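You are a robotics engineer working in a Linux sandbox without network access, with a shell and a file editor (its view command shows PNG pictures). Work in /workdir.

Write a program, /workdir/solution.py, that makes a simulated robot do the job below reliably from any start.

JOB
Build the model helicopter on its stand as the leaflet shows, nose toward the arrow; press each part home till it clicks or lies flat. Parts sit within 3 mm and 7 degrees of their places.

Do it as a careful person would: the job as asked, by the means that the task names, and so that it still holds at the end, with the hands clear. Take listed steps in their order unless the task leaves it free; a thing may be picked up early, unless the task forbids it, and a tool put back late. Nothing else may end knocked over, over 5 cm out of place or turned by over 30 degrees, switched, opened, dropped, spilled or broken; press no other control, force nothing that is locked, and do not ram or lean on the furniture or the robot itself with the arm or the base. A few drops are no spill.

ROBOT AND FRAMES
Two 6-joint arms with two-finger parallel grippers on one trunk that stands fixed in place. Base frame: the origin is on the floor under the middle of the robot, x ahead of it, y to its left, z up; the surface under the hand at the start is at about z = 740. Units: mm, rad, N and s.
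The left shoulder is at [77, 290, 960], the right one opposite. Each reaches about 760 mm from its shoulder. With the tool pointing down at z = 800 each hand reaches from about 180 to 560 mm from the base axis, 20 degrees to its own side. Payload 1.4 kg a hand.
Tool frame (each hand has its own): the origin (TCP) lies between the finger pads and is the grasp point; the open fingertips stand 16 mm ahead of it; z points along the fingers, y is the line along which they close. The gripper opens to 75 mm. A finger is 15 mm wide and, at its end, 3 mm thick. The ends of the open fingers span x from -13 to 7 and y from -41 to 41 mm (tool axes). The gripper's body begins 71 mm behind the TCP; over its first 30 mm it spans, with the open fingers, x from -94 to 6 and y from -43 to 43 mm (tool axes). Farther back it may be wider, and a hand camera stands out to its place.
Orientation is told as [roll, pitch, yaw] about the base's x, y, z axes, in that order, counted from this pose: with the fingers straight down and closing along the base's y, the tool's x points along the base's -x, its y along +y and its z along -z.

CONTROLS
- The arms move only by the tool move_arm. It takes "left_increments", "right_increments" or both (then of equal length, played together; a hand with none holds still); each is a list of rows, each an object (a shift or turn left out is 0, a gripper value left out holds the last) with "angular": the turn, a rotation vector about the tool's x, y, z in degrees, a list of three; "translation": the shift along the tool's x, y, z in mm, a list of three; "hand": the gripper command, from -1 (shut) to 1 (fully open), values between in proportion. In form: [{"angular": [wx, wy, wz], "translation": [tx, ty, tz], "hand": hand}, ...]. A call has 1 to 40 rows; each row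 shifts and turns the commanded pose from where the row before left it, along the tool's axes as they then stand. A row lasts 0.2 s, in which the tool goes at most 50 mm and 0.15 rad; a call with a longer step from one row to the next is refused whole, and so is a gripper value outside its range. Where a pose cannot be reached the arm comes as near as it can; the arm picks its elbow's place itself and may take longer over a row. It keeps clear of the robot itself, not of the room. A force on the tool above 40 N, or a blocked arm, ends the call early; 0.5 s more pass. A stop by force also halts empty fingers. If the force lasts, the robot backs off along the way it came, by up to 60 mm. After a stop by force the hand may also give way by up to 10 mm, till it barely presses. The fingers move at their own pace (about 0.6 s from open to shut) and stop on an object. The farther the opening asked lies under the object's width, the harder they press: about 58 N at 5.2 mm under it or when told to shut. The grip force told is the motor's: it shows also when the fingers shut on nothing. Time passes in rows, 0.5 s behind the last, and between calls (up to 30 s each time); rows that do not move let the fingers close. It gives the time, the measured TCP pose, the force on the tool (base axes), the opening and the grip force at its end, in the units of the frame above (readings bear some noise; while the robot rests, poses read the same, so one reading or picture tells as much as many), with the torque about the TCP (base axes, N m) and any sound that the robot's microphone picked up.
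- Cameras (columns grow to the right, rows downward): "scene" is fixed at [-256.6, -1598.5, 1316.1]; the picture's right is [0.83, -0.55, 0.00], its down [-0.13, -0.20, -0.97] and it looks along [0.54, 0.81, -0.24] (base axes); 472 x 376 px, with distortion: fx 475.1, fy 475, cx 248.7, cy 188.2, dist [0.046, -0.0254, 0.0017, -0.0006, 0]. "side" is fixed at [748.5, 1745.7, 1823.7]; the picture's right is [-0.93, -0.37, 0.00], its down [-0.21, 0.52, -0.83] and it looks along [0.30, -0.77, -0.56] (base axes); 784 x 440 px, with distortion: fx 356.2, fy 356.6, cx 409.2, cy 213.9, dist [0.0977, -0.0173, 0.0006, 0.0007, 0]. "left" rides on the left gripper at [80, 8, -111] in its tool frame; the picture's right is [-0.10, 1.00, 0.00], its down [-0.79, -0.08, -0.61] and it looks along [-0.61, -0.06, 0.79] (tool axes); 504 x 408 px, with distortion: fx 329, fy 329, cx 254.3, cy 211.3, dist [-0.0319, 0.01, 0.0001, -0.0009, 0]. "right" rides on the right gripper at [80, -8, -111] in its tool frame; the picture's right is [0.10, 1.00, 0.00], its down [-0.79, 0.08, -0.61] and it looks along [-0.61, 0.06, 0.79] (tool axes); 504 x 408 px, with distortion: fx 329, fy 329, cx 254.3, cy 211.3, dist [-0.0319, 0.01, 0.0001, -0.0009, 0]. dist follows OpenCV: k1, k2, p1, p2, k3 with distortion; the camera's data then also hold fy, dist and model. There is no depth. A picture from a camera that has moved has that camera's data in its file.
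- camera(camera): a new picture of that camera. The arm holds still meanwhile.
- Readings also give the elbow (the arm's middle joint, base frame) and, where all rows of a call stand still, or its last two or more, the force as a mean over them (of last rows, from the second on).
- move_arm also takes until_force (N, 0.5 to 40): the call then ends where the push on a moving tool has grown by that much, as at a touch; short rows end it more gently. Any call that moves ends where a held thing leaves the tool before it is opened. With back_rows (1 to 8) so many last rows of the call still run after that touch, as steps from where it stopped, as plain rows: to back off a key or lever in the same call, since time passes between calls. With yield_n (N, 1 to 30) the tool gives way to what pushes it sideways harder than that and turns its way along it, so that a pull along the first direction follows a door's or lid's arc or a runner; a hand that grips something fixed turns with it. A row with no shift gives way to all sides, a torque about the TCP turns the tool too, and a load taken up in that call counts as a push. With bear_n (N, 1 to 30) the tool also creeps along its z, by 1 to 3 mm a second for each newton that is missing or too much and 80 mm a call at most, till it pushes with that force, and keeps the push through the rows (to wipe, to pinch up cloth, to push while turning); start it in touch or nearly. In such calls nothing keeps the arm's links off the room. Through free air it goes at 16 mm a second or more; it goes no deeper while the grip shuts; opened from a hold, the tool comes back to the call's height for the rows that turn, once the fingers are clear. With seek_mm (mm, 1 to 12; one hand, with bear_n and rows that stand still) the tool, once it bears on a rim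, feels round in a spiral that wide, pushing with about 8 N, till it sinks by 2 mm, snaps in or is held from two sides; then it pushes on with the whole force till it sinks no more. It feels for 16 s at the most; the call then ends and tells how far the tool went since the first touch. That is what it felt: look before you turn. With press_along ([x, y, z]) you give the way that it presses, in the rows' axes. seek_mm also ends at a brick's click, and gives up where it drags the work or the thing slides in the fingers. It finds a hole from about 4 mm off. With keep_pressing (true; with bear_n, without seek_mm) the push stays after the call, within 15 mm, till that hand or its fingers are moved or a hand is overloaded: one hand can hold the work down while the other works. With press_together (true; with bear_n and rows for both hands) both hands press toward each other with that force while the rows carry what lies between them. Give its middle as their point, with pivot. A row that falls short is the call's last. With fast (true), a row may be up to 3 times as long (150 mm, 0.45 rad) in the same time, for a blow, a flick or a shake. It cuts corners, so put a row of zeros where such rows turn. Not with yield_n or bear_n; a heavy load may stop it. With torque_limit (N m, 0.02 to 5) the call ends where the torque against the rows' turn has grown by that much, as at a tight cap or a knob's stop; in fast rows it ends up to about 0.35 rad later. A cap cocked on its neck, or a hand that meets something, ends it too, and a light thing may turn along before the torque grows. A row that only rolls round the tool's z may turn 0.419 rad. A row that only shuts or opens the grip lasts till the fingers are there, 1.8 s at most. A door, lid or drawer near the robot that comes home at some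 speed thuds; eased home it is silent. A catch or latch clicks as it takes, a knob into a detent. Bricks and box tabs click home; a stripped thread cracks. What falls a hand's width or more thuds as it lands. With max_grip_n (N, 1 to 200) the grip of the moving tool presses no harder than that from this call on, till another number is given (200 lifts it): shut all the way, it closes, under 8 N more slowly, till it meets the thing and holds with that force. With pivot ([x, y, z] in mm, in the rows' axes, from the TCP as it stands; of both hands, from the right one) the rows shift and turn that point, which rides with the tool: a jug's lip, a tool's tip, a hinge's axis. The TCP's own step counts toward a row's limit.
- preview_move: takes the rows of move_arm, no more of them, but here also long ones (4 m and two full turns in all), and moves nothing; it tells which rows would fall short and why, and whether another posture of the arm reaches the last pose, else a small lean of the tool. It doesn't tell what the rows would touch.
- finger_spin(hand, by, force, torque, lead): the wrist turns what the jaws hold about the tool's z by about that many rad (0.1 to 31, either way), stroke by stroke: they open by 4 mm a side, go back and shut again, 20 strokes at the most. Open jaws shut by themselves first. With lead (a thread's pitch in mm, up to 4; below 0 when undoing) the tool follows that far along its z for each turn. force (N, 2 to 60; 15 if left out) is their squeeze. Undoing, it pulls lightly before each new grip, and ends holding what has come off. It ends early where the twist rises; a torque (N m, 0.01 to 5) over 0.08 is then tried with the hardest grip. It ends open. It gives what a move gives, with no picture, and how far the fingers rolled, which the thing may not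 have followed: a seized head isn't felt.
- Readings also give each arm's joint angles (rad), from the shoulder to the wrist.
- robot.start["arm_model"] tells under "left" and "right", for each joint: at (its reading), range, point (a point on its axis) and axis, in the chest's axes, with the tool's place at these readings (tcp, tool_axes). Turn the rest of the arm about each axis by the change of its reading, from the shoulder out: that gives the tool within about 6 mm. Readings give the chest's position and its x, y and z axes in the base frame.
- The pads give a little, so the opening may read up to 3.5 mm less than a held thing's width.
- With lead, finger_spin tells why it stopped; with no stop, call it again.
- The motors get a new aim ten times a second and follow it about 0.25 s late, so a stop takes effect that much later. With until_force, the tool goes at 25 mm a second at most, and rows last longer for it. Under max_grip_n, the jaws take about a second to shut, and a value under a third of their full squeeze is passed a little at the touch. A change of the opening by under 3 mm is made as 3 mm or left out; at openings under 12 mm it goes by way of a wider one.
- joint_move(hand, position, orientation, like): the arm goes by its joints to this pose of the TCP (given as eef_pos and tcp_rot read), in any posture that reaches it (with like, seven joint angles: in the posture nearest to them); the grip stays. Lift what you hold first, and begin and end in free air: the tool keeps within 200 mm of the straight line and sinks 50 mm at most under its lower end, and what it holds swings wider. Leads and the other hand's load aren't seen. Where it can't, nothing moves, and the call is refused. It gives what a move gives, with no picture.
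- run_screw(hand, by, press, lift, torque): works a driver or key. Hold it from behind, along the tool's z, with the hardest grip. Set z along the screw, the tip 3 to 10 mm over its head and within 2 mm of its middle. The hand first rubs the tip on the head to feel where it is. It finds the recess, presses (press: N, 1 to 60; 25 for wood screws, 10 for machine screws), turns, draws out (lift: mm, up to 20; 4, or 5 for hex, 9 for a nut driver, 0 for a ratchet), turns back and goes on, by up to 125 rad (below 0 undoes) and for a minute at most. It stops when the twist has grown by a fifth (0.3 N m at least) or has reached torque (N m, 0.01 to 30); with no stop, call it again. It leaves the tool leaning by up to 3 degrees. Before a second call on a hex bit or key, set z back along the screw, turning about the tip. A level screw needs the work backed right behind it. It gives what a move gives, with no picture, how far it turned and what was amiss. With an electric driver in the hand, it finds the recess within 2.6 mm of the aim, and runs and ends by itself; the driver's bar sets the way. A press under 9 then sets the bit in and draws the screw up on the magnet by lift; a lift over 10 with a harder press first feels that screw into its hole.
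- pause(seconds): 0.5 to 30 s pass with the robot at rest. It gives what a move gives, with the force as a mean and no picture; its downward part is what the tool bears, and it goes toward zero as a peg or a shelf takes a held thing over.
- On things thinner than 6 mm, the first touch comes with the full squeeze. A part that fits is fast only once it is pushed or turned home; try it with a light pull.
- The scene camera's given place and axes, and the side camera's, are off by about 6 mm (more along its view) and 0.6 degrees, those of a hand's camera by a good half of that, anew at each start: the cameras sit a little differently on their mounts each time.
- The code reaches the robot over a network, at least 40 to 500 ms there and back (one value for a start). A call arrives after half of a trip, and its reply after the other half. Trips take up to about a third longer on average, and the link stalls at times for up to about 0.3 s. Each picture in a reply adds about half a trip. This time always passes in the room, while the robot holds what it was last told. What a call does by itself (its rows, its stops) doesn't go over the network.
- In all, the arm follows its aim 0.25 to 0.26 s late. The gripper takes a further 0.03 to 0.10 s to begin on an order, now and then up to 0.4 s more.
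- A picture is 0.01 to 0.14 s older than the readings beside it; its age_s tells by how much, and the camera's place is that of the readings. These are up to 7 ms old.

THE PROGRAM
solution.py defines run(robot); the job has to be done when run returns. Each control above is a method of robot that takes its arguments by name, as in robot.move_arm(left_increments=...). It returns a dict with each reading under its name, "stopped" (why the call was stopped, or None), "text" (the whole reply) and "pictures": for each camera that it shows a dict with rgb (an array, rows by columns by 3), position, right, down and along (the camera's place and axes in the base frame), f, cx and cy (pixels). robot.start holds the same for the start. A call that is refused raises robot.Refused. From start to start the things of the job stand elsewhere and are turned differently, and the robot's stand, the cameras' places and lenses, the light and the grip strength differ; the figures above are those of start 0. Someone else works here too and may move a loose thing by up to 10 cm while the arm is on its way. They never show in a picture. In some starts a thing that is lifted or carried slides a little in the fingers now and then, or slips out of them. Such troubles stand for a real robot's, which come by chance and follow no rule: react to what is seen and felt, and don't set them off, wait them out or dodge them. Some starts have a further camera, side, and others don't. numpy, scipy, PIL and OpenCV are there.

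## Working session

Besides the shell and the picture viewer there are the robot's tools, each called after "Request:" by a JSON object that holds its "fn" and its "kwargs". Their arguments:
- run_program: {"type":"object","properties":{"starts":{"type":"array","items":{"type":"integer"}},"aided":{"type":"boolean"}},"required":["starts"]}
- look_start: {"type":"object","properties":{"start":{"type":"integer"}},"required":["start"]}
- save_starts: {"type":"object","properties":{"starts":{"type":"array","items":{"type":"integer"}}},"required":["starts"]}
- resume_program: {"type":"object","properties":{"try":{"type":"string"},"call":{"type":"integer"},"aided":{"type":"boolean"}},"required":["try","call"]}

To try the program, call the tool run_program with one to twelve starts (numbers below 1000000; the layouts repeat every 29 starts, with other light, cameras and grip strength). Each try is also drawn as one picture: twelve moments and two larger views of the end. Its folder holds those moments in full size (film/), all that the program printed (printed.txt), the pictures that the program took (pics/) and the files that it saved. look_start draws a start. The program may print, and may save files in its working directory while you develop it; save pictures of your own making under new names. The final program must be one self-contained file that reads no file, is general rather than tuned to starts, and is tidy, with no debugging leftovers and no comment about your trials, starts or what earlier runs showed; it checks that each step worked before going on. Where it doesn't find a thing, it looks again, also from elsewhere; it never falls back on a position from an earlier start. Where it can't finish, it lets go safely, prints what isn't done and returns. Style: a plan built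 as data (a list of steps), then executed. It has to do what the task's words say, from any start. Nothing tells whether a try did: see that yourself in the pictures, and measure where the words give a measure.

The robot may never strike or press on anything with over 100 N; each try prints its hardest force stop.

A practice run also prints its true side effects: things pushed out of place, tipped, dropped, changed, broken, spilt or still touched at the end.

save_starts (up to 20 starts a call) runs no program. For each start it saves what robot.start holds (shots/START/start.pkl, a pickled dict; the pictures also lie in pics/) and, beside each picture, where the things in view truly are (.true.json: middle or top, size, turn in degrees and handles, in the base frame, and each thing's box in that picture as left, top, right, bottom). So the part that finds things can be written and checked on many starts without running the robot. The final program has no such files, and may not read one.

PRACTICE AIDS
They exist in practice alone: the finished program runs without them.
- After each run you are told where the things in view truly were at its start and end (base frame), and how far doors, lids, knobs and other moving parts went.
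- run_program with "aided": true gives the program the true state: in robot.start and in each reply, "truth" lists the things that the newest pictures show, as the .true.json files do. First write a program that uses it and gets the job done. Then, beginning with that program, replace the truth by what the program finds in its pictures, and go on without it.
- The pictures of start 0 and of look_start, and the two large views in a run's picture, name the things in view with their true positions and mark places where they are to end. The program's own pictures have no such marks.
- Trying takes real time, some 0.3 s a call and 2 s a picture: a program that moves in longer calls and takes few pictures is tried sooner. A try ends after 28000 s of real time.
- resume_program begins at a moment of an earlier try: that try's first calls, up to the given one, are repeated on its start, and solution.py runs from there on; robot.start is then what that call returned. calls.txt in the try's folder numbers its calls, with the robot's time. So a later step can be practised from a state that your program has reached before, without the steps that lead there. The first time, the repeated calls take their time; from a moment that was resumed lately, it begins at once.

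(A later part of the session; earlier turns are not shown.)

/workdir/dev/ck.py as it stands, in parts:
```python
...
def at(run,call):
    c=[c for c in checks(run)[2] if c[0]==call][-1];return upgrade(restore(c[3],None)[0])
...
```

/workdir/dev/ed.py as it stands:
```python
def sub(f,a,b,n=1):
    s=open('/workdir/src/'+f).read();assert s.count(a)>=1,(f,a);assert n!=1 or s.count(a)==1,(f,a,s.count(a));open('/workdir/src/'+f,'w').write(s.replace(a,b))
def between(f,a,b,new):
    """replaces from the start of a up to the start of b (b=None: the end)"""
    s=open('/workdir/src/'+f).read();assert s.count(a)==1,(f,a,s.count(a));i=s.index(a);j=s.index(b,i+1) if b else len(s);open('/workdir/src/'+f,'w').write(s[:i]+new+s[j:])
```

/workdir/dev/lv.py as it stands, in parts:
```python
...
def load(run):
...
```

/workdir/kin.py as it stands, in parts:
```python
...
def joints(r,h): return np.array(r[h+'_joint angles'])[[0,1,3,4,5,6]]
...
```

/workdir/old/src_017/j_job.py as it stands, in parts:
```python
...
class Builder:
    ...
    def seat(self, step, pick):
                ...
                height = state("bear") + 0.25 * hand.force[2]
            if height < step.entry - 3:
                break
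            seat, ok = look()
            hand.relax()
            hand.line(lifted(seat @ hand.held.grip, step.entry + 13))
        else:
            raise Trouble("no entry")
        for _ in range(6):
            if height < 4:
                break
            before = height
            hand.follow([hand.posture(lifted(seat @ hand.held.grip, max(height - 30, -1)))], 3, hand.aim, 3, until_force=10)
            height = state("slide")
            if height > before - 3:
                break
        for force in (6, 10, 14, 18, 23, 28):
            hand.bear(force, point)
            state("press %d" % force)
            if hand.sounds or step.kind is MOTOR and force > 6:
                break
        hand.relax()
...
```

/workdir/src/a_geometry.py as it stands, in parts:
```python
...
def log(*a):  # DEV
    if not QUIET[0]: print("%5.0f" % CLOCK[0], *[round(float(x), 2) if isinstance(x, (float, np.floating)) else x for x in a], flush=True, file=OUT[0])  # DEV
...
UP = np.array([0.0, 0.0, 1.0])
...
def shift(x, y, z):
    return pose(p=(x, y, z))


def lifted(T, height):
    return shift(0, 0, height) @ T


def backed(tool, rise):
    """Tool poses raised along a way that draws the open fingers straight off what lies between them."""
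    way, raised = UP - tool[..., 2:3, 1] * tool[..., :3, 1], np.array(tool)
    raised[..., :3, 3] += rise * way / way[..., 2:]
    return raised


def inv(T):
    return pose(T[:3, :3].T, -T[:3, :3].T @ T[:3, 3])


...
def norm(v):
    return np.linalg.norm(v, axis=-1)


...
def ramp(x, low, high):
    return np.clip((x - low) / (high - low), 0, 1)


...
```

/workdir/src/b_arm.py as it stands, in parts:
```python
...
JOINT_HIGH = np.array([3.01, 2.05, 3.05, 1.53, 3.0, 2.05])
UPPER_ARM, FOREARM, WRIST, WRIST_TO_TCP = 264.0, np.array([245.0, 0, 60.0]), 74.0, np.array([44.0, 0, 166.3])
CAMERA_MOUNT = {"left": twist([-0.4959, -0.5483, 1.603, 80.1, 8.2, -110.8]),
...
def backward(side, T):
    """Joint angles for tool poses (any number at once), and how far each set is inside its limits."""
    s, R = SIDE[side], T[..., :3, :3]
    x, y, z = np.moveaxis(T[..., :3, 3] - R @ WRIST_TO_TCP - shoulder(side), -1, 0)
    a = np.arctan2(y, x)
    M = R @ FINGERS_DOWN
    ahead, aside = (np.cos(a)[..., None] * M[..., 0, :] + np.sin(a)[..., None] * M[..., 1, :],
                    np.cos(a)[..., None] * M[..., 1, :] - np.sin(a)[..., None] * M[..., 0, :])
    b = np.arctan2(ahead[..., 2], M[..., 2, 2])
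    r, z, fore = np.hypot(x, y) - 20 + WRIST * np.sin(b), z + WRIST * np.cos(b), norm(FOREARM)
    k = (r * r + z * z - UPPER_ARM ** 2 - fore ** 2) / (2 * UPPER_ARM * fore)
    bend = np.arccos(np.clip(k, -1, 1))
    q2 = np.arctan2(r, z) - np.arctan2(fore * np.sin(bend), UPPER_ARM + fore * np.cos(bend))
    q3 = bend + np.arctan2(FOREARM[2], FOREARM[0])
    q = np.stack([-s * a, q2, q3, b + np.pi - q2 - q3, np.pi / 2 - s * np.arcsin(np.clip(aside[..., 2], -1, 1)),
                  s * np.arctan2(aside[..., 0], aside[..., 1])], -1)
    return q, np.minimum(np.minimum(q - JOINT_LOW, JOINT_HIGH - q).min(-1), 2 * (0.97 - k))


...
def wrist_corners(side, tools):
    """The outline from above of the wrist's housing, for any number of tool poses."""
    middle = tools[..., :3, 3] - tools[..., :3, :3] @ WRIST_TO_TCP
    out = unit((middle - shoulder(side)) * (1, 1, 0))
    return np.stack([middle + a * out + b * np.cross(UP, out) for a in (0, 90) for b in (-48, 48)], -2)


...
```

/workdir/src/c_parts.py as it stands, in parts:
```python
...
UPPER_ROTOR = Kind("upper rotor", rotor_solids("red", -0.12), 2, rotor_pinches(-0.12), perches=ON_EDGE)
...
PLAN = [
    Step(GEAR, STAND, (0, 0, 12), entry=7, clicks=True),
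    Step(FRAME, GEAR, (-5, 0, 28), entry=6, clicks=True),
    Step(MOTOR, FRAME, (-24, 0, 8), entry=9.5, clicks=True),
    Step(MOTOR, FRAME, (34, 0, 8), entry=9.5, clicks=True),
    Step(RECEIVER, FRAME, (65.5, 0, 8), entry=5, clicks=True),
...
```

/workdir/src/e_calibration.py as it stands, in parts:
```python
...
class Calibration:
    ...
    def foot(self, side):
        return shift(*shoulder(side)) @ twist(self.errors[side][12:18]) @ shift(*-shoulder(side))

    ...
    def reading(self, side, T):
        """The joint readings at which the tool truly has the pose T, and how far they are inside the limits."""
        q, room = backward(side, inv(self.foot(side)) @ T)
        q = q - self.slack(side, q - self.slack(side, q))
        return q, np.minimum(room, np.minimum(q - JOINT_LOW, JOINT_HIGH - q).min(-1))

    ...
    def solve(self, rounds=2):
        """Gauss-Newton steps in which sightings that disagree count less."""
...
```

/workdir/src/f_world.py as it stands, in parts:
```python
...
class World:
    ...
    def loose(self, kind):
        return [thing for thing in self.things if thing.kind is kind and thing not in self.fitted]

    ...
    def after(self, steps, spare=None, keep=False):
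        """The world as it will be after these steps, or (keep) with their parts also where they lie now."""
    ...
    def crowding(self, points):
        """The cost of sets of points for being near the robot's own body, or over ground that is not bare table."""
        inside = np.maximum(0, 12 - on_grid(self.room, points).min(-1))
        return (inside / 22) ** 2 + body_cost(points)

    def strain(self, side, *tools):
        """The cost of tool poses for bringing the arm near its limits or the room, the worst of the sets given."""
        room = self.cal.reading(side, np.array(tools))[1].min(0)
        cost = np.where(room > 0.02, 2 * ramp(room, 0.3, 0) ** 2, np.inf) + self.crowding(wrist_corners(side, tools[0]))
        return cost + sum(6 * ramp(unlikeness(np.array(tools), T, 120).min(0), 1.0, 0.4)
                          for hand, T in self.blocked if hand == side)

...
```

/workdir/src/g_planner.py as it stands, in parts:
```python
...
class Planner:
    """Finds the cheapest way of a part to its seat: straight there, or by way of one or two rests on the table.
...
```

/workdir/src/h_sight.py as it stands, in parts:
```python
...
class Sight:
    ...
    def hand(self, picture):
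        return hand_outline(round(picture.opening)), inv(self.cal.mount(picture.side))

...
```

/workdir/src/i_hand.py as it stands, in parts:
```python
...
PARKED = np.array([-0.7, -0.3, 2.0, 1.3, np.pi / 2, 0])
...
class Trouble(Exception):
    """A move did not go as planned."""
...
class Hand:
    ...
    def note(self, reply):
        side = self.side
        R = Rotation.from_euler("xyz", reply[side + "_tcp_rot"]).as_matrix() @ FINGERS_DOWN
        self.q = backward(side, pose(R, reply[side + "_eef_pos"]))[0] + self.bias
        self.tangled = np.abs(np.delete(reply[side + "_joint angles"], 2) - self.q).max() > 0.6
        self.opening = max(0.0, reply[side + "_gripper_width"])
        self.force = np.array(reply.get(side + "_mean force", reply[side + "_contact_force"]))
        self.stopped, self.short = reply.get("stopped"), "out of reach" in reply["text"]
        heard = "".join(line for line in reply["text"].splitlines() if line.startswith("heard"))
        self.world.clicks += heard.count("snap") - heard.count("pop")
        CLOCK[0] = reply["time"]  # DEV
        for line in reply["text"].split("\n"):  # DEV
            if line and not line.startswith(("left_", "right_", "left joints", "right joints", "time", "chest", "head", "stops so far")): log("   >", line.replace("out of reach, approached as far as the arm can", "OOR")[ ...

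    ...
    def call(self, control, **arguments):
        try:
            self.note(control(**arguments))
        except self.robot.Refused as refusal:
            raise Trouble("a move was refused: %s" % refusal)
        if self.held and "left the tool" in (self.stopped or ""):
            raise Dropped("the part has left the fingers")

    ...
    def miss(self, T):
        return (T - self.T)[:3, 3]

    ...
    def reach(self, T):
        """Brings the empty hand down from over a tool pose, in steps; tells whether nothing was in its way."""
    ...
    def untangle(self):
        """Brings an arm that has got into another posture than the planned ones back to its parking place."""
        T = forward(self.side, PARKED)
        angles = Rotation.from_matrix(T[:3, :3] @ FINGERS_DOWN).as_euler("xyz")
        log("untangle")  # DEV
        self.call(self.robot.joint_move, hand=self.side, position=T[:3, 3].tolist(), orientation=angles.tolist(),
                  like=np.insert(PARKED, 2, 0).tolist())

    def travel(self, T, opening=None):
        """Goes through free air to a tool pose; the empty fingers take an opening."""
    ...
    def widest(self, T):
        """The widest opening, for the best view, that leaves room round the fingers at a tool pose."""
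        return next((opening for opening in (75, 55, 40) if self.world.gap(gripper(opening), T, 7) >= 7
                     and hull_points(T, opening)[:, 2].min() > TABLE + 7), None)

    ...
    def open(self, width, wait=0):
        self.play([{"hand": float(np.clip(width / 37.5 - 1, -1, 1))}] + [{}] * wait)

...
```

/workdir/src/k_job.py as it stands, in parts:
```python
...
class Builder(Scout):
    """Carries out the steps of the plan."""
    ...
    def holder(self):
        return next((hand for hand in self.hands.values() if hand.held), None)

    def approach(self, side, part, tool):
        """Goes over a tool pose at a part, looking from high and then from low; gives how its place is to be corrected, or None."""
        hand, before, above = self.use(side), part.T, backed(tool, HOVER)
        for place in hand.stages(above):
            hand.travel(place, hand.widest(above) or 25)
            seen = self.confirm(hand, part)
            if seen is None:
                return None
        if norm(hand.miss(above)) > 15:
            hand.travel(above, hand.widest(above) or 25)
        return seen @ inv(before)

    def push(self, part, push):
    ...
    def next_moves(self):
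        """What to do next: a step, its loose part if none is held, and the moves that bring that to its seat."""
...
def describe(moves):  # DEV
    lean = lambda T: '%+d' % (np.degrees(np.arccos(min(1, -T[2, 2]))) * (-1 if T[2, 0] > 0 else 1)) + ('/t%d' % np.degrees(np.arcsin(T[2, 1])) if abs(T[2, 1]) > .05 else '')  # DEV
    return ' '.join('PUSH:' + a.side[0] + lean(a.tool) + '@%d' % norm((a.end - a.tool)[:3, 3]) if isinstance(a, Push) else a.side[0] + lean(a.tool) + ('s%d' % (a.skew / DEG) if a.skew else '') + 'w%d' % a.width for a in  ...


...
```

```bash
cd /workdir && grep -n "CHECK" runs/043_start82/log.txt | head -30; awk '/CHECK 99$/,/CHECK 126/' runs/043_start82/log.txt | cut -c1-200 | head -90
```

```text
17:  146 CHECK 64
22:  216 CHECK 83
26:  244 CHECK 99
34:  291 CHECK 121
38:  301 CHECK 122
44:  305 CHECK 125
50:  309 CHECK 128
56:  314 CHECK 131
  244 CHECK 99
  244 == upper rotor r+45w17 r+45w17 r+10w17 r+10w17
  259 wide None 0.78
  278    > stopped in row 12 (right hand): the arm was blocked
  280    > stopped in row 5 (right hand): the arm was blocked
  287 down [1.2 0.2 1.2] None [2.2 0.7 0.7]
  289 shut [ 0.7 -0.6  2.8] width 16.7 17.6 [-1.4  0.1  0.6]
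  289 grip [14.   0.3 13.4  4.8  4.8 -1.6] q 0.73 190 [(np.float64(0.15), 244), (np.float64(0.73), 190)]
  291 CHECK 121
  291 == upper rotor r+44w16 r+10w17 r+10w17
  301    > stopped in row 40 (right hand): the arm was blocked
  301 TROUBLE the right hand cannot get to where it is needed
  301 CHECK 122
  301 == upper rotor r+44w16 l+0w17 l+0w17 r+10w17 r+10w17
  303    > right hand OOR: row 1 (row 1: joint 3, 4 at its end (1 is at the shoulder); short by 11.0 mm and 0.0 rad)
  304    > right hand OOR: row 1 (row 1: joint 3, 4 at its end (1 is at the shoulder); short by 12.0 mm and 0.0 rad)
  305    > right hand OOR: row 1 (row 1: joint 3, 4 at its end (1 is at the shoulder); short by 11.0 mm and 0.0 rad)
  305 TROUBLE the right hand cannot get to where it is needed
  305 CHECK 125
  305 == upper rotor r+44w16 r+10w17 r+10w17
  307    > right hand OOR: row 1 (row 1: joint 3, 4 at its end (1 is at the shoulder); short by 9.0 mm and 0.0 rad)
  308    > right hand OOR: row 1 (row 1: joint 3, 4 at its end (1 is at the shoulder); short by 11.0 mm and 0.0 rad)
  309    > right hand OOR: row 1 (row 1: joint 3, 4 at its end (1 is at the shoulder); short by 11.0 mm and 0.0 rad)
  309 TROUBLE the right hand cannot get to where it is needed
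  309 CHECK 128
  309 == upper rotor r+44w16 l+0w17 l+0w17 r+10w17 r+10w17
  311    > right hand OOR: row 1 (row 1: joint 3, 4 at its end (1 is at the shoulder); short by 11.0 mm and 0.0 rad)
  312    > right hand OOR: row 1 (row 1: joint 3, 4 at its end (1 is at the shoulder); short by 12.0 mm and 0.0 rad)
  314    > right hand OOR: row 1 (row 1: joint 3, 4 at its end (1 is at the shoulder); short by 11.0 mm and 0.0 rad)
  314 TROUBLE the right hand cannot get to where it is needed
  314 CHECK 131
  314 == upper rotor r+44w16 r+10w17 r+10w17
  315    > right hand OOR: row 1 (row 1: joint 3, 4 at its end (1 is at the shoulder); short by 10.0 mm and 0.0 rad)
  316    > right hand OOR: row 1 (row 1: joint 3, 4 at its end (1 is at the shoulder); short by 9.0 mm and 0.0 rad)
  318    > right hand OOR: row 1 (row 1: joint 3, 4 at its end (1 is at the shoulder); short by 10.0 mm and 0.0 rad)
  318 TROUBLE the right hand cannot get to where it is needed
  319    > right hand OOR: row 1 (row 1: joint 3, 4 at its end (1 is at the shoulder); short by 13.0 mm and 0.0 rad)
  321    > right hand OOR: row 1 (row 1: joint 3, 4 at its end (1 is at the shoulder); short by 13.0 mm and 0.0 rad)
  322    > right hand OOR: row 1 (row 1: joint 3, 4 at its end (1 is at the shoulder); short by 13.0 mm and 0.0 rad)
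  323    > right hand OOR: row 1 (row 1: joint 3, 4 at its end (1 is at the shoulder); short by 11.0 mm and 0.0 rad)
  324    > right hand OOR: row 1 (row 1: joint 3, 4 at its end (1 is at the shoulder); short by 11.0 mm and 0.0 rad)
  326    > right hand OOR: row 1 (row 1: joint 3, 4 at its end (1 is at the shoulder); short by 10.0 mm and 0.0 rad)
```

```bash
cd /workdir && cat dev/ck.py; cat build.py; python - <<'E'
import pickle
s=pickle.load(open('shots/0/start.pkl','rb'))
import numpy as np
np.set_printoptions(precision=3,suppress=True)
print(s['arm_model']['right'])
E
```

```text
"""helpers to open checkpoints offline"""
import sys,glob
sys.path.insert(0,'/workdir/src');sys.path.insert(0,'/workdir/dev')
from z_dev import *
import z_dev
def checks(run): return pickle.load(open((glob.glob('/workdir/runs/%s/log.pkl'%run)+glob.glob('/workdir/runs/%s*/log.pkl'%run))[0],'rb'))
def at(run,call):
    c=[c for c in checks(run)[2] if c[0]==call][-1];return upgrade(restore(c[3],None)[0])
def pic(s,held=None): return Picture(s['data'],s['side'],s['opening'],s['table'],held)
"""python build.py [final] [extra.py]: concatenates src/*.py into solution.py"""
import glob,sys,re
final='final' in sys.argv;out=[]
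for f in sorted(glob.glob('/workdir/src/[a-z]_*.py')):
    L=[l for l in open(f).read().split('\n') if not re.match(r'from [a-z]_\w+ import \*',l) and not(final and l.rstrip().endswith('# DEV'))]
    out.append('\n'.join(L).strip('\n'))
s='\n\n\n'.join(out)+'\n'
s=re.sub(r'\n{4,}','\n\n\n',s)
for a in sys.argv[1:]:
    if a.endswith('.py'): s+='\n'+open(a).read()
    elif a.startswith('@'):
        import pickle,base64
        run,call=a[1:].split(':');C=pickle.load(open((glob.glob('/workdir/runs/%s/log.pkl'%run)+glob.glob('/workdir/runs/%s*/log.pkl'%run))[0],'rb'))[2]
        c=[c for c in C if c[0]==int(call)][-1];print(c[:3]);s+='RESUME=%r\n'%base64.b64encode(c[3])
    elif '=' in a: s+=a+'\n'
compile(s,'s','exec');open('/workdir/solution.py','w').write(s);print(len(s.split('\n')),'lines')
{'at': [0.32742, 0.30491, 0.0, 1.56416, 1.27025, 1.56608, 0.32987], 'range': [[-2.58309, 3.01942], [-1.53589, 2.05949], [0.0, 0.0], [0.03491, 3.05433], [-1.53589, 1.53589], [0.03491, 3.10669], [-2.05949, 2.05949]], 'point': [[60.0, -300.0, -40.9], [78.9, -293.5, 0.0], [78.9, -293.5, 0.0], [154.0, -268.1, 251.8], [392.4, -187.1, 237.2], [430.0, -174.3, 163.3], [392.6, -186.8, 127.9]], 'axis': [[0.0, 0.0, 1.0], [-0.3217, 0.9469, 0.0], [0.0, 0.0, 0.0], [-0.3217, 0.9469, 0.0], [-0.3217, 0.9469, 0.0], [-0.9469, -0.3217, -0.0024], [0.0007, 0.0052, -1.0]], 'slides': [False, False, False, False, False, False, False], 'tcp': [348.7, -186.1, -3.2], 'tool_axes': [[-1.0, 0.0024, -0.0007], [0.0024, 1.0, 0.0052], [0.0007, 0.0052, -1.0]]}
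```

```bash
cd /workdir && sed -n 95,128p runs/043_start82/calls.txt | cut -c1-260; OMP_NUM_THREADS=1 python - <<'E'
import sys; sys.path.insert(0,'dev')
from ck import *
np.set_printoptions(precision=2,suppress=True,linewidth=200)
b=at('043_start82',99)
step,part,moves=b.next_moves()
print(step.kind.name,describe(moves))
for m in moves:
    for T in (m.tool,lifted(m.tool,30),backed(m.tool,30)):
        print(m.side,T[:3,3],*b.cal.reading(m.side,T))
print(part.T[:3,3])
b=at('043_start82',121)
h=b.holder();print(h.q,h.T[:3,3],h.held.origin[:3,3], b.cal.reading(h.side,h.held.origin@h.held.grip))
E
```

```text
95 239.5 s move_arm
96 240.7 s move_arm
97 242.4 s move_arm
98 243.8 s move_arm
99 244.0 s camera
100 254.8 s move_arm
101 256.1 s move_arm
102 256.4 s camera
103 258.6 s move_arm
104 258.8 s camera
105 261.2 s move_arm
106 262.8 s move_arm
107 264.5 s move_arm
108 266.1 s move_arm
109 267.8 s move_arm
110 271.0 s move_arm
111 274.4 s move_arm
112 278.0 s move_arm
113 280.3 s move_arm
114 281.9 s move_arm
115 283.2 s move_arm
116 284.6 s move_arm
117 286.0 s move_arm
118 287.4 s move_arm
119 288.8 s move_arm
120 289.0 s camera
121 290.9 s move_arm
122 301.1 s move_arm
123 302.8 s move_arm
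124 304.0 s move_arm
125 305.3 s move_arm
126 306.9 s move_arm
127 308.1 s move_arm
128 309.3 s move_arm
upper rotor r+45w17 r+45w17 r+10w17 r+10w17
right [ 640.49 -319.86  757.99] [0.12 1.37 0.56 0.87 2.24 1.18] 0.05820603787701639
right [ 640.49 -319.86  787.99] [0.12 1.34 0.51 0.95 2.24 1.18] 0.026711275737828055
right [ 640.49 -319.86  787.99] [0.12 1.34 0.51 0.95 2.24 1.18] 0.026711275737828055
right [253.45 -77.75 757.99] [ 0.57  0.46  2.4   0.12  0.7  -1.36] 0.5997462765255808
right [253.45 -77.75 787.99] [ 0.57  0.34  2.38  0.25  0.7  -1.36] 0.5996574691112344
right [253.45 -77.75 787.99] [ 0.57  0.34  2.38  0.25  0.7  -1.36] 0.5996574691112344
right [250.   -72.08 761.32] [ 0.91  0.45  2.21  0.3   1.37 -0.64] 0.8164195189002852
right [250.   -72.08 791.32] [ 0.91  0.37  2.18  0.42  1.37 -0.64] 0.8475289730524884
right [250.   -72.08 791.32] [ 0.91  0.37  2.18  0.42  1.37 -0.64] 0.8475289730524884
right [ 448.65 -103.13  897.32] [ 0.5   0.69  1.2   1.07  1.38 -0.63] 0.4257633020852296
right [ 448.65 -103.13  927.32] [ 0.49  0.69  1.09  1.19  1.38 -0.63] 0.309418727551489
right [ 448.65 -103.13  927.32] [ 0.49  0.69  1.09  1.19  1.38 -0.63] 0.309418727551489
[ 643.84 -327.65  740.  ]
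[0.11 1.44 0.33 1.04 2.21 1.15] [ 641.71 -319.18  776.95] [ 653.37 -326.41  740.9 ] (array([0.13, 1.54, 0.22, 1.37, 2.26, 1.64]), np.float64(-0.9615222730292157))
```

```bash
cd /workdir && grep -n "backward(" src/*.py && grep -n "def ramp" -A4 src/a_geometry.py && grep -n "def locate" -A32 src/h_sight.py && grep -n "def measure_grip" -A32 src/h_sight.py
```

```text
src/b_arm.py:35:def backward(side, T):
src/d_vision.py:33:        self.q = backward(side, pose(axes, data["position"]) @ inv(CAMERA_MOUNT[side]))[0]
src/e_calibration.py:48:        q, room = backward(side, inv(self.foot(side)) @ T)
src/i_hand.py:28:        self.q = backward(side, pose(R, reply[side + "_eef_pos"]))[0] + self.bias
src/i_hand.py:116:        q = backward(self.side, shift(*(rise * (UP + inward * back))) @ T)[0] if rise else q
81:def ramp(x, low, high):
82-    return np.clip((x - low) / (high - low), 0, 1)
83-
84-
85-def twist(x):
100:    def locate(self, picture, thing):
101-        """Where this picture shows a resting thing, for the hand that took it; None if it is not near its place."""
102-        wide = self.fit(picture, thing, spread(1, 2) + on_table(thing, 4, 3))
103-        fit = self.measure(picture, thing)
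104-        if wide.quality > max(0.5, fit.quality + 0.15 if fit else 0) and wide.seen > 12:
105-            log("wide", fit and fit.quality, wide.quality)  # DEV
106-            record("wide", picture, thing.kind, wide)  # DEV
107-            fit = wide
108-        return fit and self.cal.camera(picture) @ fit.T
109-
110-    def measure_grip(self, picture, step, part, pick):
111-        """How a part that still rests in its place sits between the shut fingers, or None if it does not."""
112-        if abs(picture.opening - pick.width + 1.6) > 2.9 + 10 * pick.skew:
113-            return None
114-        mount, resting, shape = self.cal.mount(pick.side), Landmark(pick.part), part.kind.shape
115-        T, cov = self.cal.expect(picture, resting)
116-        still_skew = np.clip(5 * (picture.opening - pick.width + 0.3), 0, 20 * pick.skew)
117-        in_jaws = carry(pick.grip, spread([1.5, 4, 1.5], [2.5, 0.4, 2.5])) + on_table(resting, still_skew, 0)
118-        cov += on_table(resting, 1.5 + 200 * pick.skew, 1.5) + spread(40 * abs(pick.tool[2, 1]) / pick.width, 0.3)
119-        T, cov = fuse(inv(pick.grip @ mount), in_jaws, T, cov)
120-        screens = self.screens(picture, shape, T, [part])
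121-        fits = Fit(picture, shape, T, cov, screens), fit_turned(picture, part.kind, T, cov + on_table(resting, 3, 2.5), screens, 18)
122-        fit = better(*fits, 0.1 if fits[1].seen > 0.6 * fits[0].seen else 1)
123-        record("grip", picture, part.kind, fit)  # DEV
124-        log("grip", untwist(inv(pick.grip) @ inv(mount @ fit.T)) / ([DEG] * 3 + [1] * 3), "q", fit.quality, int(fit.seen), [(round(f.quality, 2), int(f.seen)) for f in fits])  # DEV
125-        return Held(step, pick, inv(mount @ fit.T), fit.cov, picture.opening)
126-
127-    def follow_grip(self, picture, held):
128-        """Brings a held part's place in the hand up to date; gives how well the picture bears that out.
129-
130-        Weak signs of a slide count only after a failed try.
131-        """
132-        shape, mount = held.kind.shape, self.cal.mount(held.side)
110:    def measure_grip(self, picture, step, part, pick):
111-        """How a part that still rests in its place sits between the shut fingers, or None if it does not."""
112-        if abs(picture.opening - pick.width + 1.6) > 2.9 + 10 * pick.skew:
113-            return None
114-        mount, resting, shape = self.cal.mount(pick.side), Landmark(pick.part), part.kind.shape
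115-        T, cov = self.cal.expect(picture, resting)
116-        still_skew = np.clip(5 * (picture.opening - pick.width + 0.3), 0, 20 * pick.skew)
117-        in_jaws = carry(pick.grip, spread([1.5, 4, 1.5], [2.5, 0.4, 2.5])) + on_table(resting, still_skew, 0)
118-        cov += on_table(resting, 1.5 + 200 * pick.skew, 1.5) + spread(40 * abs(pick.tool[2, 1]) / pick.width, 0.3)
119-        T, cov = fuse(inv(pick.grip @ mount), in_jaws, T, cov)
120-        screens = self.screens(picture, shape, T, [part])
121-        fits = Fit(picture, shape, T, cov, screens), fit_turned(picture, part.kind, T, cov + on_table(resting, 3, 2.5), screens, 18)
122-        fit = better(*fits, 0.1 if fits[1].seen > 0.6 * fits[0].seen else 1)
123-        record("grip", picture, part.kind, fit)  # DEV
124-        log("grip", untwist(inv(pick.grip) @ inv(mount @ fit.T)) / ([DEG] * 3 + [1] * 3), "q", fit.quality, int(fit.seen), [(round(f.quality, 2), int(f.seen)) for f in fits])  # DEV
125-        return Held(step, pick, inv(mount @ fit.T), fit.cov, picture.opening)
126-
127-    def follow_grip(self, picture, held):
128-        """Brings a held part's place in the hand up to date; gives how well the picture bears that out.
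129-
130-        Weak signs of a slide count only after a failed try.
131-        """
132-        shape, mount = held.kind.shape, self.cal.mount(held.side)
133-        T = inv(held.taken @ mount)
134-        screens = self.screens(picture, shape, T, [held])
135-        creep = spread([0.3, 0.7, 0.3], [0.3, 0.1, 0.3])
136-        slip = spread([1.5, 6, 3] if shape.radius > 25 else 2, [3, 0.3, 3])
137-        firm = Fit(picture, shape, T, held.doubt + carry(held.grip, creep) + spread([0, 0, held.kind in SPINNING], 0), screens)
138-        slid = fit_turned(picture, held.kind, T, held.doubt + carry(held.grip, slip), screens, 12)
139-        log("   held q", firm.quality, slid.quality, int(firm.seen), untwist(inv(held.taken) @ inv(mount @ slid.T)) / ([DEG] * 3 + [1] * 3))  # DEV
140-        record("before", picture, None, held.kind.name, held.taken, held.doubt, held.grip, mount, screens and None)  # DEV
141-        if picture.opening < 0.3 and firm.quality < 0.25:
142-            return 0.0
```

```bash
cd /workdir && cp -r src old/src_045 && python - <<'E'
import sys; sys.path.insert(0,'dev')
from ed import *
sub('b_arm.py','''UPPER_ARM, FOREARM, WRIST,''','''STRAIGHTEST = 0.97  # the cosine of the least bend that keeps the elbow from tipping over to its other side
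UPPER_ARM, FOREARM, WRIST,''')
sub('b_arm.py','def backward(side, T):','def backward(side, T, straightest=1.0):')
sub('b_arm.py','bend = np.arccos(np.clip(k, -1, 1))','bend = np.arccos(np.clip(k, -1, straightest))')
sub('b_arm.py','2 * (0.97 - k))','2 * (STRAIGHTEST - k))')
sub('e_calibration.py','backward(side, inv(self.foot(side)) @ T)','backward(side, inv(self.foot(side)) @ T, STRAIGHTEST)')
sub('i_hand.py','q = backward(self.side, shift(*(rise * (UP + inward * back))) @ T)[0] if rise else q','q = backward(self.side, shift(*(rise * (UP + inward * back))) @ T, STRAIGHTEST)[0] if rise else q')
sub('i_hand.py','''        self.tangled = np.abs(np.delete(reply[side + "_joint angles"], 2) - self.q).max() > 0.6
''','''        joints = np.delete(reply[side + "_joint angles"], 2)
        self.tangled = joints[2] < 0.3 or np.abs(joints - self.q).max() > 0.6
''')
sub('f_world.py','''        cost = np.where(room > 0.02, 2 * ramp(room, 0.3, 0) ** 2, np.inf) + self.crowding(wrist_corners(side, tools[0]))
''','''        cost = np.where(room > 0.02, 2 * ramp(room, 0.3, 0) ** 2 + 4 * ramp(room, 0.12, 0) ** 2, np.inf)
        cost += self.crowding(wrist_corners(side, tools[0]))
''')
sub('k_job.py','''        """Goes over a tool pose at a part, looking from high and then from low; gives how its place is to be corrected, or None."""
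''','''        """Goes over a tool pose at a part, looking from high and then from low.

        Gives how the pose is to be corrected, or None if the part is not there or turns out to be beyond reach.
        """
''')
sub('k_job.py','''        if norm(hand.miss(above)) > 15:
            hand.travel(above, hand.widest(above) or 25)
        return seen @ inv(before)
''','''        if self.cal.reading(side, seen @ inv(before) @ tool)[1] < 0:
            log("beyond reach")  # DEV
            self.world.blocked.append((side, tool))
            return None
        if norm(hand.miss(above)) > 15:
            hand.travel(above, hand.widest(above) or 25)
        return seen @ inv(before)
''')
E
OMP_NUM_THREADS=1 python - <<'E'
import sys; sys.path.insert(0,'dev')
from ck import *
np.set_printoptions(precision=2,suppress=True,linewidth=200)
b=at('043_start82',99)
step,part,moves=b.next_moves()
print(step.kind.name,describe(moves))
for m in moves:
    for T in (m.tool,lifted(m.tool,30),backed(m.tool,30)):
        print(m.side,T[:3,3],*b.cal.reading(m.side,T))
print(part.T[:3,3],part.later, Planner(b.world,step,part).solve()[0])
E
(OMP_NUM_THREADS=1 python dev/plantest.py $(seq 0 14) > v/pt_a.txt 2>&1 &) ; (OMP_NUM_THREADS=1 python dev/plantest.py 24 $(seq 15 23) 25 26 27 28 > v/pt_b.txt 2>&1 &)
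```

```text
landing gear r+4w29 r+4w29
right [383.71  75.91 768.88] [0.82 1.15 0.87 1.03 1.55 1.03] 0.34820638438293305
right [383.71  75.91 798.88] [0.82 1.12 0.81 1.12 1.55 1.03] 0.2855801217967544
right [383.71  75.91 798.88] [0.82 1.12 0.81 1.12 1.55 1.03] 0.2855801217967544
right [ 449.55 -101.67  780.98] [ 0.54  0.86  1.39  0.82  1.4  -1.1 ] 0.6817721968546147
right [ 449.55 -101.67  810.98] [ 0.54  0.81  1.35  0.9   1.4  -1.1 ] 0.5929162779652717
right [ 449.55 -101.67  810.98] [ 0.54  0.81  1.35  0.9   1.4  -1.1 ] 0.5929162779652717
[384.13  75.82 739.9 ] None 4.030260865721362
```

```bash
cd /workdir && OMP_NUM_THREADS=1 python - <<'E'
import sys; sys.path.insert(0,'dev')
from ck import *
np.set_printoptions(precision=2,suppress=True,linewidth=200)
b=at('043_start82',99)
w=b.world
step=[s for s in PLAN if s.kind is UPPER_ROTOR][0];part=w.loose(UPPER_ROTOR)[0]
print(part.later, part.T[:3,3])
c,m=Planner(w,step,part).solve();print(c,describe(m))
todo=w.todo()
for i in (1,2,5,8,12):
    c,m=Planner(w.after(todo[:i],part),step,part).solve();print(i,c,describe(m), b.cal.reading(m[0].side,m[0].tool))
E
cat v/pt_a.txt v/pt_b.txt
```

```text
16.599848748802035 [ 643.84 -327.65  740.  ]
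16.095646098488988 r+45w17 r+45w17 r+10w17 r+10w17
1 16.095646098488988 r+45w17 r+45w17 r+10w17 r+10w17 (array([0.12, 1.37, 0.56, 0.87, 2.24, 1.18]), np.float64(0.05820603787701639))
2 16.095646098488988 r+45w17 r+45w17 r+10w17 r+10w17 (array([0.12, 1.37, 0.56, 0.87, 2.24, 1.18]), np.float64(0.05820603787701639))
5 16.095646098488988 r+45w17 r+45w17 r+10w17 r+10w17 (array([0.12, 1.37, 0.56, 0.87, 2.24, 1.18]), np.float64(0.05820603787701639))
8 16.09564609848899 r+45w17 r+45w17 r+10w17 r+10w17 (array([0.12, 1.37, 0.56, 0.87, 2.24, 1.18]), np.float64(0.05820603787701639))
12 16.600025443062805 r+59/t59s24w1 r+59/t59s23w1 r+10w17 r+10w17 (array([-0.41,  1.09,  1.6 , -0.6 ,  1.14,  1.36]), np.float64(0.6883884549062149))
```

View /workdir/runs/043_start82/film.png

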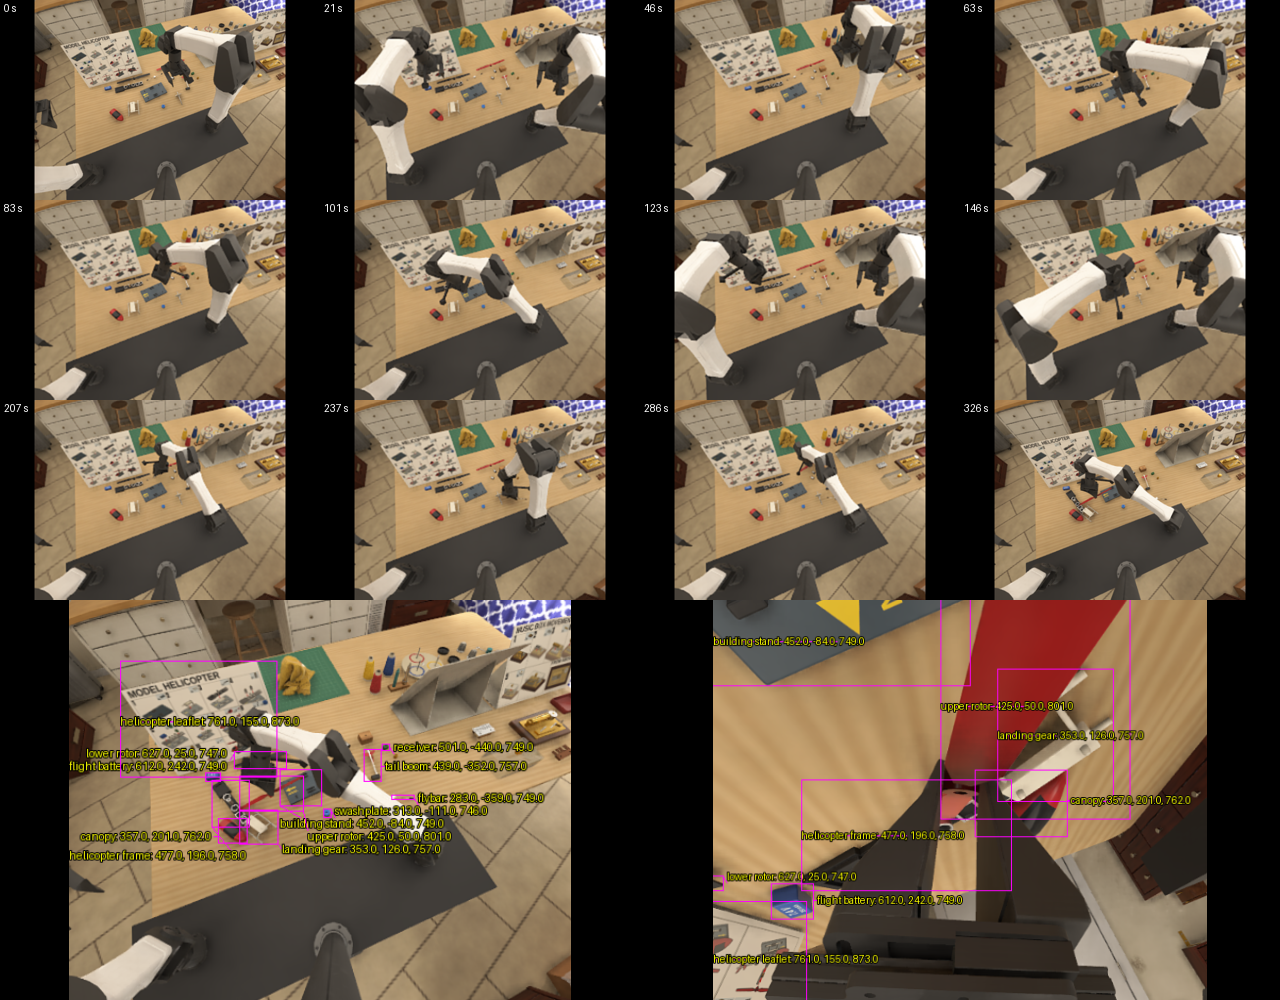

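```bash
cd /workdir && pkill -f plantest; sed -i 's/+ 4 \* ramp(room, 0.12, 0) \*\* 2/+ 8 * ramp(room, 0.12, 0) ** 2/' src/f_world.py && (OMP_NUM_THREADS=1 python dev/plantest.py $(seq 0 14) > v/pt_a.txt 2>&1 &) ; (OMP_NUM_THREADS=1 python dev/plantest.py 24 $(seq 15 23) 25 26 27 28 > v/pt_b.txt 2>&1 &) ; cat > e9.py <<'E'
_act = Builder.act
def act(self, *a):
    _act(self, *a)
    if not self.holder(): raise SystemExit
Builder.act = act
E
python build.py @043_start82:121 e9.py
```

```text
(121, 0, True)
2518 lines
```

Request:
{"fn": "resume_program", "kwargs": {"try": "043_start82", "call": 121, "aided": true}}

```text
start 82: the program ran to its end; ended at 338 s after 23 calls; force stops 0; side effects: none; picture: runs/046_start82/film.png
truly, at the start (base frame, mm): building stand middle [452.0, -84.0, 749.0], turned -83.0 degrees; flight battery middle [607.0, 230.0, 749.0], turned -93.0 degrees; swashplate middle [313.0, -111.0, 746.0], turned 35.0 degrees; lower rotor middle [627.0, 25.0, 747.0], turned -90.0 degrees; rotor spacer middle [445.0, -457.0, 749.0], turned 14.0 degrees; upper rotor middle [653.0, -305.0, 747.0], turned -85.0 degrees; landing gear middle [379.0, 90.0, 757.0], turned -9.0 degrees; helicopter frame middle [565.0, 78.0, 758.0], turned -92.0 degrees; motor middle [523.0, -264.0, 749.0], turned 37.0 degrees; motor middle [581.0, -311.0, 749.0], turned 14.0 degrees; main shaft middle [326.0, -243.0, 756.0], turned 108.0 degrees; receiver middle [501.0, -440.0, 749.0], turned 5.0 degrees; tail boom middle [439.0, -352.0, 757.0], turned -6.0 degrees; canopy middle [359.0, 199.0, 761.0], turned 30.0 degrees; flybar middle [579.0, -135.0, 749.0], turned -82.0 degrees; shaft block middle [572.0, -380.0, 755.0], turned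 -90.0 degrees
truly, at the end (base frame, mm): building stand middle [452.0, -84.0, 749.0], turned -83.0 degrees; flight battery middle [607.0, 230.0, 749.0], turned -93.0 degrees; swashplate middle [313.0, -111.0, 746.0], turned 35.0 degrees; lower rotor middle [627.0, 25.0, 747.0], turned -90.0 degrees; rotor spacer middle [445.0, -457.0, 749.0], turned 14.0 degrees; upper rotor middle [305.0, 288.0, 747.0], turned 66.0 degrees; landing gear middle [379.0, 90.0, 757.0], turned -9.0 degrees; helicopter frame middle [565.0, 78.0, 758.0], turned -92.0 degrees; motor middle [523.0, -264.0, 749.0], turned 37.0 degrees; motor middle [573.0, -294.0, 750.0], turned 112.0 degrees; main shaft middle [326.0, -243.0, 756.0], turned 108.0 degrees; receiver middle [501.0, -440.0, 749.0], turned 5.0 degrees; tail boom middle [439.0, -352.0, 757.0], turned -6.0 degrees; canopy middle [359.0, 199.0, 761.0], turned 30.0 degrees; flybar middle [283.0, -359.0, 749.0], turned 62.0 degrees
```

```bash
cd /workdir && cat runs/046_start82/log.txt | cut -c1-200; cat v/pt_a.txt v/pt_b.txt; awk 'length>125' <(python build.py final >/dev/null; cat solution.py) | wc -l
```

```text
  291 CHECK 121
  291 == upper rotor r+44w16 r+10w17 r+10w17
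  301    > stopped in row 40 (right hand): the arm was blocked
  301 TROUBLE the right hand cannot get to where it is needed
  301 CHECK 122
  301 == upper rotor r+44w16 l+0w17 l+0w17 r+10w17 r+10w17
  301 untangle
  301 TROUBLE a move was refused: it found no way there; nothing moved
  301 CHECK 123
  301 == upper rotor r+44w16 l+0w17 l+0w17 r+10w17 r+10w17
  301 untangle
  301 TROUBLE a move was refused: it found no way there; nothing moved
  301 CHECK 124
  301 == upper rotor r+44w16 l+0w17 l+0w17 r+10w17 r+10w17
  301 untangle
  320    held q 0.76 0.78 184 [ 1.6 -2.  -0.1  1.1  0.2 -0.8]
  333 set down [-1.8 -3.7 -3.4] None [-0.5 -1.4  0.7]
0 47s lower 13(l+45 l+45 r-14 r-14); upper 18(r+40 r+40)
1 13s [0:flyba 21 l+35 l+35 l-10 l-10]; space?; upper 15(r+45 r+45 l-14 l-14)
2 41s upper 17(r+60/t-59s23b r+60/t-59s24b r+14 r+14)
3 78s tail  18(r-35/t-34b r-57/t55b r+10 r+10); upper 17(r-59/t59s24b r-59/t59s24b r+10 r+10)
24 44s [0:flyba 19 r-14 r-14 r-10 r-10]; lower 12(l+45 l+45 r+10 r+10); upper 17(r-59/t59s24b r-59/t59s24b r+10 r+10)
15 33s lower 13(l+45 l+45 r-14 r-14); upper 18(r-59/t59s24b r-59/t59s23b r+19 r+19)
16 39s [0:flyba 23 l+40 l+40 l+14 l+14]; upper 16(r-59/t59s24b r-59/t59s23b r-14 r-14)
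17 76s [0:flyba 16 r+14 r+14 r-14 r-14]; lower 15(l+59/t59s24b l+59/t59s23b l-4 l-4); upper 17(r-59/t-59s24b r-52/t-52s31b l+10 l+10)
18 42s [0:space 19 r+29 r+29 r+14 r+14]; [0:flyba inf r+29 r+29 r-14 r-14]; tail  21(r+39/t34b r+39/t34b r-44/t-44b r+45/t45b r+10 r+10); upper 13(r+45 r+45 r+14 r+14)
31
```

```bash
cd /workdir && python - <<'E'
import sys; sys.path.insert(0,'dev')
from ed import *
sub('i_hand.py','''        self.call(self.robot.joint_move, hand=self.side, position=T[:3, 3].tolist(), orientation=angles.tolist(),
                  like=np.insert(PARKED, 2, 0).tolist())
''','''        for _ in range(6):
            with suppress(Trouble):
                return self.call(self.robot.joint_move, hand=self.side, position=T[:3, 3].tolist(),
                                 orientation=angles.tolist(), like=np.insert(PARKED, 2, 0).tolist())
        raise Trouble("the %s arm finds no way back to its usual posture" % self.side)
''')
E
for r in runs/03[4-9]_* runs/04[0-3]_*; do if [ -f $r/log.txt ]; then n=$(grep -E "== (upper|lower) rotor|missed|DROPPED|not there|blocked" $r/log.txt | awk '{$1="";printf "%s;", $0}' | sed 's/ == //g; s/ rotor//g' | sed -E 's/(upper|lower) ([^ ;]+)[^;]*;/\1 \2; /g' | cut -c1-250); echo "$(basename $r): $n"; fi; done | grep "/t" | head -50
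```

```text
034_start28:  DROPPED;lower PUSH:l-35/t-33@69; lower l+40w17; lower l+39w16; lower l+19w17; lower l+20w16; upper;upper;upper;upper;upper;
034_start31:  not there; missed [2.9 1.7 8.1] 64.5 [ 1.8 -0.1 -0.9]; not there; not there;lower l+45w17; lower l+45w16;  not there;lower l+10w17; lower l+10w16; upper PUSH:r-35/t33@112; upper r+35w17; upper r+35w16; 
034_start34: upper PUSH:r-45/t43@149; upper r+45w17; upper r+44w16;  DROPPED; not there;lower PUSH:l+35/t34@92; lower l+40w17; lower l+40w16; lower r+19w17; lower r+20w16; upper;upper;upper r-14w17;  not there;upper;upper r-14w17;  not there;upper;upper;
034_start41: upper PUSH:l+54/t53@114;  not there;upper PUSH:r+29/t-29@55;  not there; not there;upper PUSH:r+19/t12@137; lower PUSH:l+29/t-29@91; lower l+29w17; lower l+30w16; lower l+14w17; lower l+14w16; upper r+4w17;  missed [ -1.7 -0.3 -23.1] 27.9 [1.3 0.3 2.
034_start51:  not there; not there;lower PUSH:l-29/t28@146; lower l+35w17; lower l+35w16; lower l-4w17; lower l-4w16; upper r+35w17; upper r+34w16; 
034_start56: lower PUSH:l+40/t39@174;  not there; not there; not there;lower PUSH:r-40/t38@59; lower r+35w17; lower r+34w16; lower r+4w17; lower r+4w16;  not there;upper PUSH:r-40/t-38@105; upper r+45w17; upper r+44w16; upper r+0w17; upper r+0w16;  missed [ -0.5 
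035_start28: lower l+65/t59s23w1; lower l+57/t49s37w0; lower; not there;lower l+45w17; lower l+45w16; lower l+19w17; lower l+20w16; upper;upper;upper;upper;upper;
036_start28: lower l-59/t-59s23w1; lower l-56/t-55s24w0; lower l+19w17; lower l+19w16; upper r-52/t52s31w1; upper r-59/t59s23w0; upper l-14w17; upper l-15w16; 
037_start34: upper PUSH:r+14/t9@86; upper PUSH:r-14/t14@50; upper PUSH:r+14/t9@51; upper PUSH:r-14/t14@50; upper PUSH:r+14/t14@52; upper r+50w17; upper r-41w16; upper r-4/t4w1; 
038_start34: upper r+52/t-52s31w1; upper r+63/t-62s24w0;  not there;lower l+62/t59s23w1; lower l+67/t63s24w0; lower r+19w17; lower r+20w16;  not there;upper r-14w17; upper r-15w16; 
038_start35: lower l+59/t59s24w1; lower l+53/t51s31w0; lower l+59/t58s24w0; lower l+14w17; lower l+14w16; upper r-59/t59s23w1; upper r-56/t56s23w0; upper l-10w17; upper l-9w16; 
038_start40:  not there;lower l+45w17; lower l+44w16; lower r+10w17; lower r+9w17; upper r+52/t52s31w1; upper r+59/t59s24w0; upper r-4w17; upper r-5w17; 
038_start41:  not there;lower l+62/t59s24w1; lower l+62/t57s31w0; lower l+14w17; lower l+14w16; upper r-59/t59s23w1; upper r-59/t59s23w0; upper l-4w17; upper l-4w16; 
038_start46:  > stopped in row 3 (left hand): the arm was blocked; > stopped in row 7 (left hand): the arm was blocked (hand on something outside); DROPPED;lower l+60/t59s24w1; lower l+63/t61s23w0; lower l-4w17; lower l-4w16; upper r+59/t-59s24w1; upper r+60/t-60
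038_start48: lower l+60/t59s23w1; lower l+64/t63s23w0;  not there; not there;lower r-19w17; lower r-19w16; upper r-59/t59s23w1; upper r-58/t57s23w0; upper r+25w17; upper r+25w16; 
038_start51: lower l-59/t59s24w1; lower l+63/t62s23w0; lower r+14w17; lower r+15w16; upper r+35w17; upper r+34w16; 
038_start52:  not there;lower l+45w17; lower l+45w16; lower r-19w17; lower r-20w16; upper r-59/t59s23w1; upper r-59/t59s23w0; upper r+19w17; upper r+20w16; 
038_start56:  DROPPED;lower l-59/t-59s23w1; lower l-59/t-59s24w0; lower r+10w17; lower r+10w17; lower r+10w17; lower r+10w17; lower r+10w17; 
038_start57: lower l+59/t59s23w1; lower l+62/t61s24w0; lower l+19w17; lower l+19w16; upper r-52/t52s31w1; upper r-59/t58s23w0; upper l-14w17; upper l-14w16; 
042_start59: upper r+52/t-52s31w1; upper r+62/t-62s24w0; lower l+45w17; lower l+45w16; lower l+14w17; lower l+15w16; upper r+29w17; upper r+29w16; 
042_start60:  not there; missed [28.3 5.5 5.1] 64.8 [ 0.5 -1.3 4.6]; not there;lower l+45w17;  not there;lower l+62/t59s24w1;  not there;lower l+45w17; lower l+44w16; lower l+10w17; lower l+10w16; upper r+60/t-59s23w1; upper r+63/t-61s24w0; upper r+19w17; upper r
042_start67:  not there; not there; > stopped in row 8 (right hand): the arm was blocked (hand on something outside);lower l+45w17; lower l+44w16; lower r-14w17; lower r-14w16;  missed [-2. 0.4 -8.9] 25.0 [ 1.2 -0.2 4.3];upper r+59/t59s24w1; upper r-56/t56s23w0; 
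042_start68:  not there;lower l+45w17; lower l+45w16; lower r+14w17; lower r+14w16; upper r-59/t59s23w1; upper r-59/t59s23w0; upper r+14w17; upper r+15w16; 
042_start85:  not there;lower l-59/t-59s23w1; lower l-59/t-59s23w0; lower r+10w17; lower r+10w16; upper r+59/t-59s23w1; upper r+55/t-55s31w1; upper r+10w17; upper r+9w16; 
043_start72:  not there;lower r+40w17; lower r+40w16; lower r+10w17; lower r+10w16; upper r+59/t-59s24w1; upper r+55/t-55s31w0; upper r-10w17; upper r-10w16; upper l+5w17; upper l+4w16; upper l+5w16; upper l+6w16; 
043_start73: upper r-59/t-59s24w1; upper r-60/t-60s24w0; lower l+45w17; lower l+45w16; lower r-19w17; lower r-19w16; upper r+19w17; upper r+20w16; 
043_start74:  DROPPED; not there;lower l+45w17; lower l+45w16; lower l-4w17; lower l-4w16; upper r-59/t59s23w1; upper r-58/t58s23w0; upper r-19w17; upper r-20w17; 
043_start76:  DROPPED;upper r-59/t-59s23w1; upper r-54/t-54s31w0; lower l+45w17; lower l+44w16; lower r-14w17; lower r-15w16; upper r+14w17; upper r+15w16; 
043_start78:  not there; DROPPED; not there;lower l-59/t-59s23w1; lower l-58/t-58s23w0; lower l+10w17; lower l+9w16; upper r+45w17; upper r+45w16; upper l+10w17; upper l+9w17; 
043_start79: lower r+40w17;  missed [-2.7 -1.2 -3.4] 28.7 [-3.9 -2.1 0.7];lower r+45w17; lower r+44w16; lower r+14w17; lower r+15w16; upper r+45/t-45s37w1; upper r+56/t-55s31w0;  not there;upper r+14w17; upper r+14w16; 
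```

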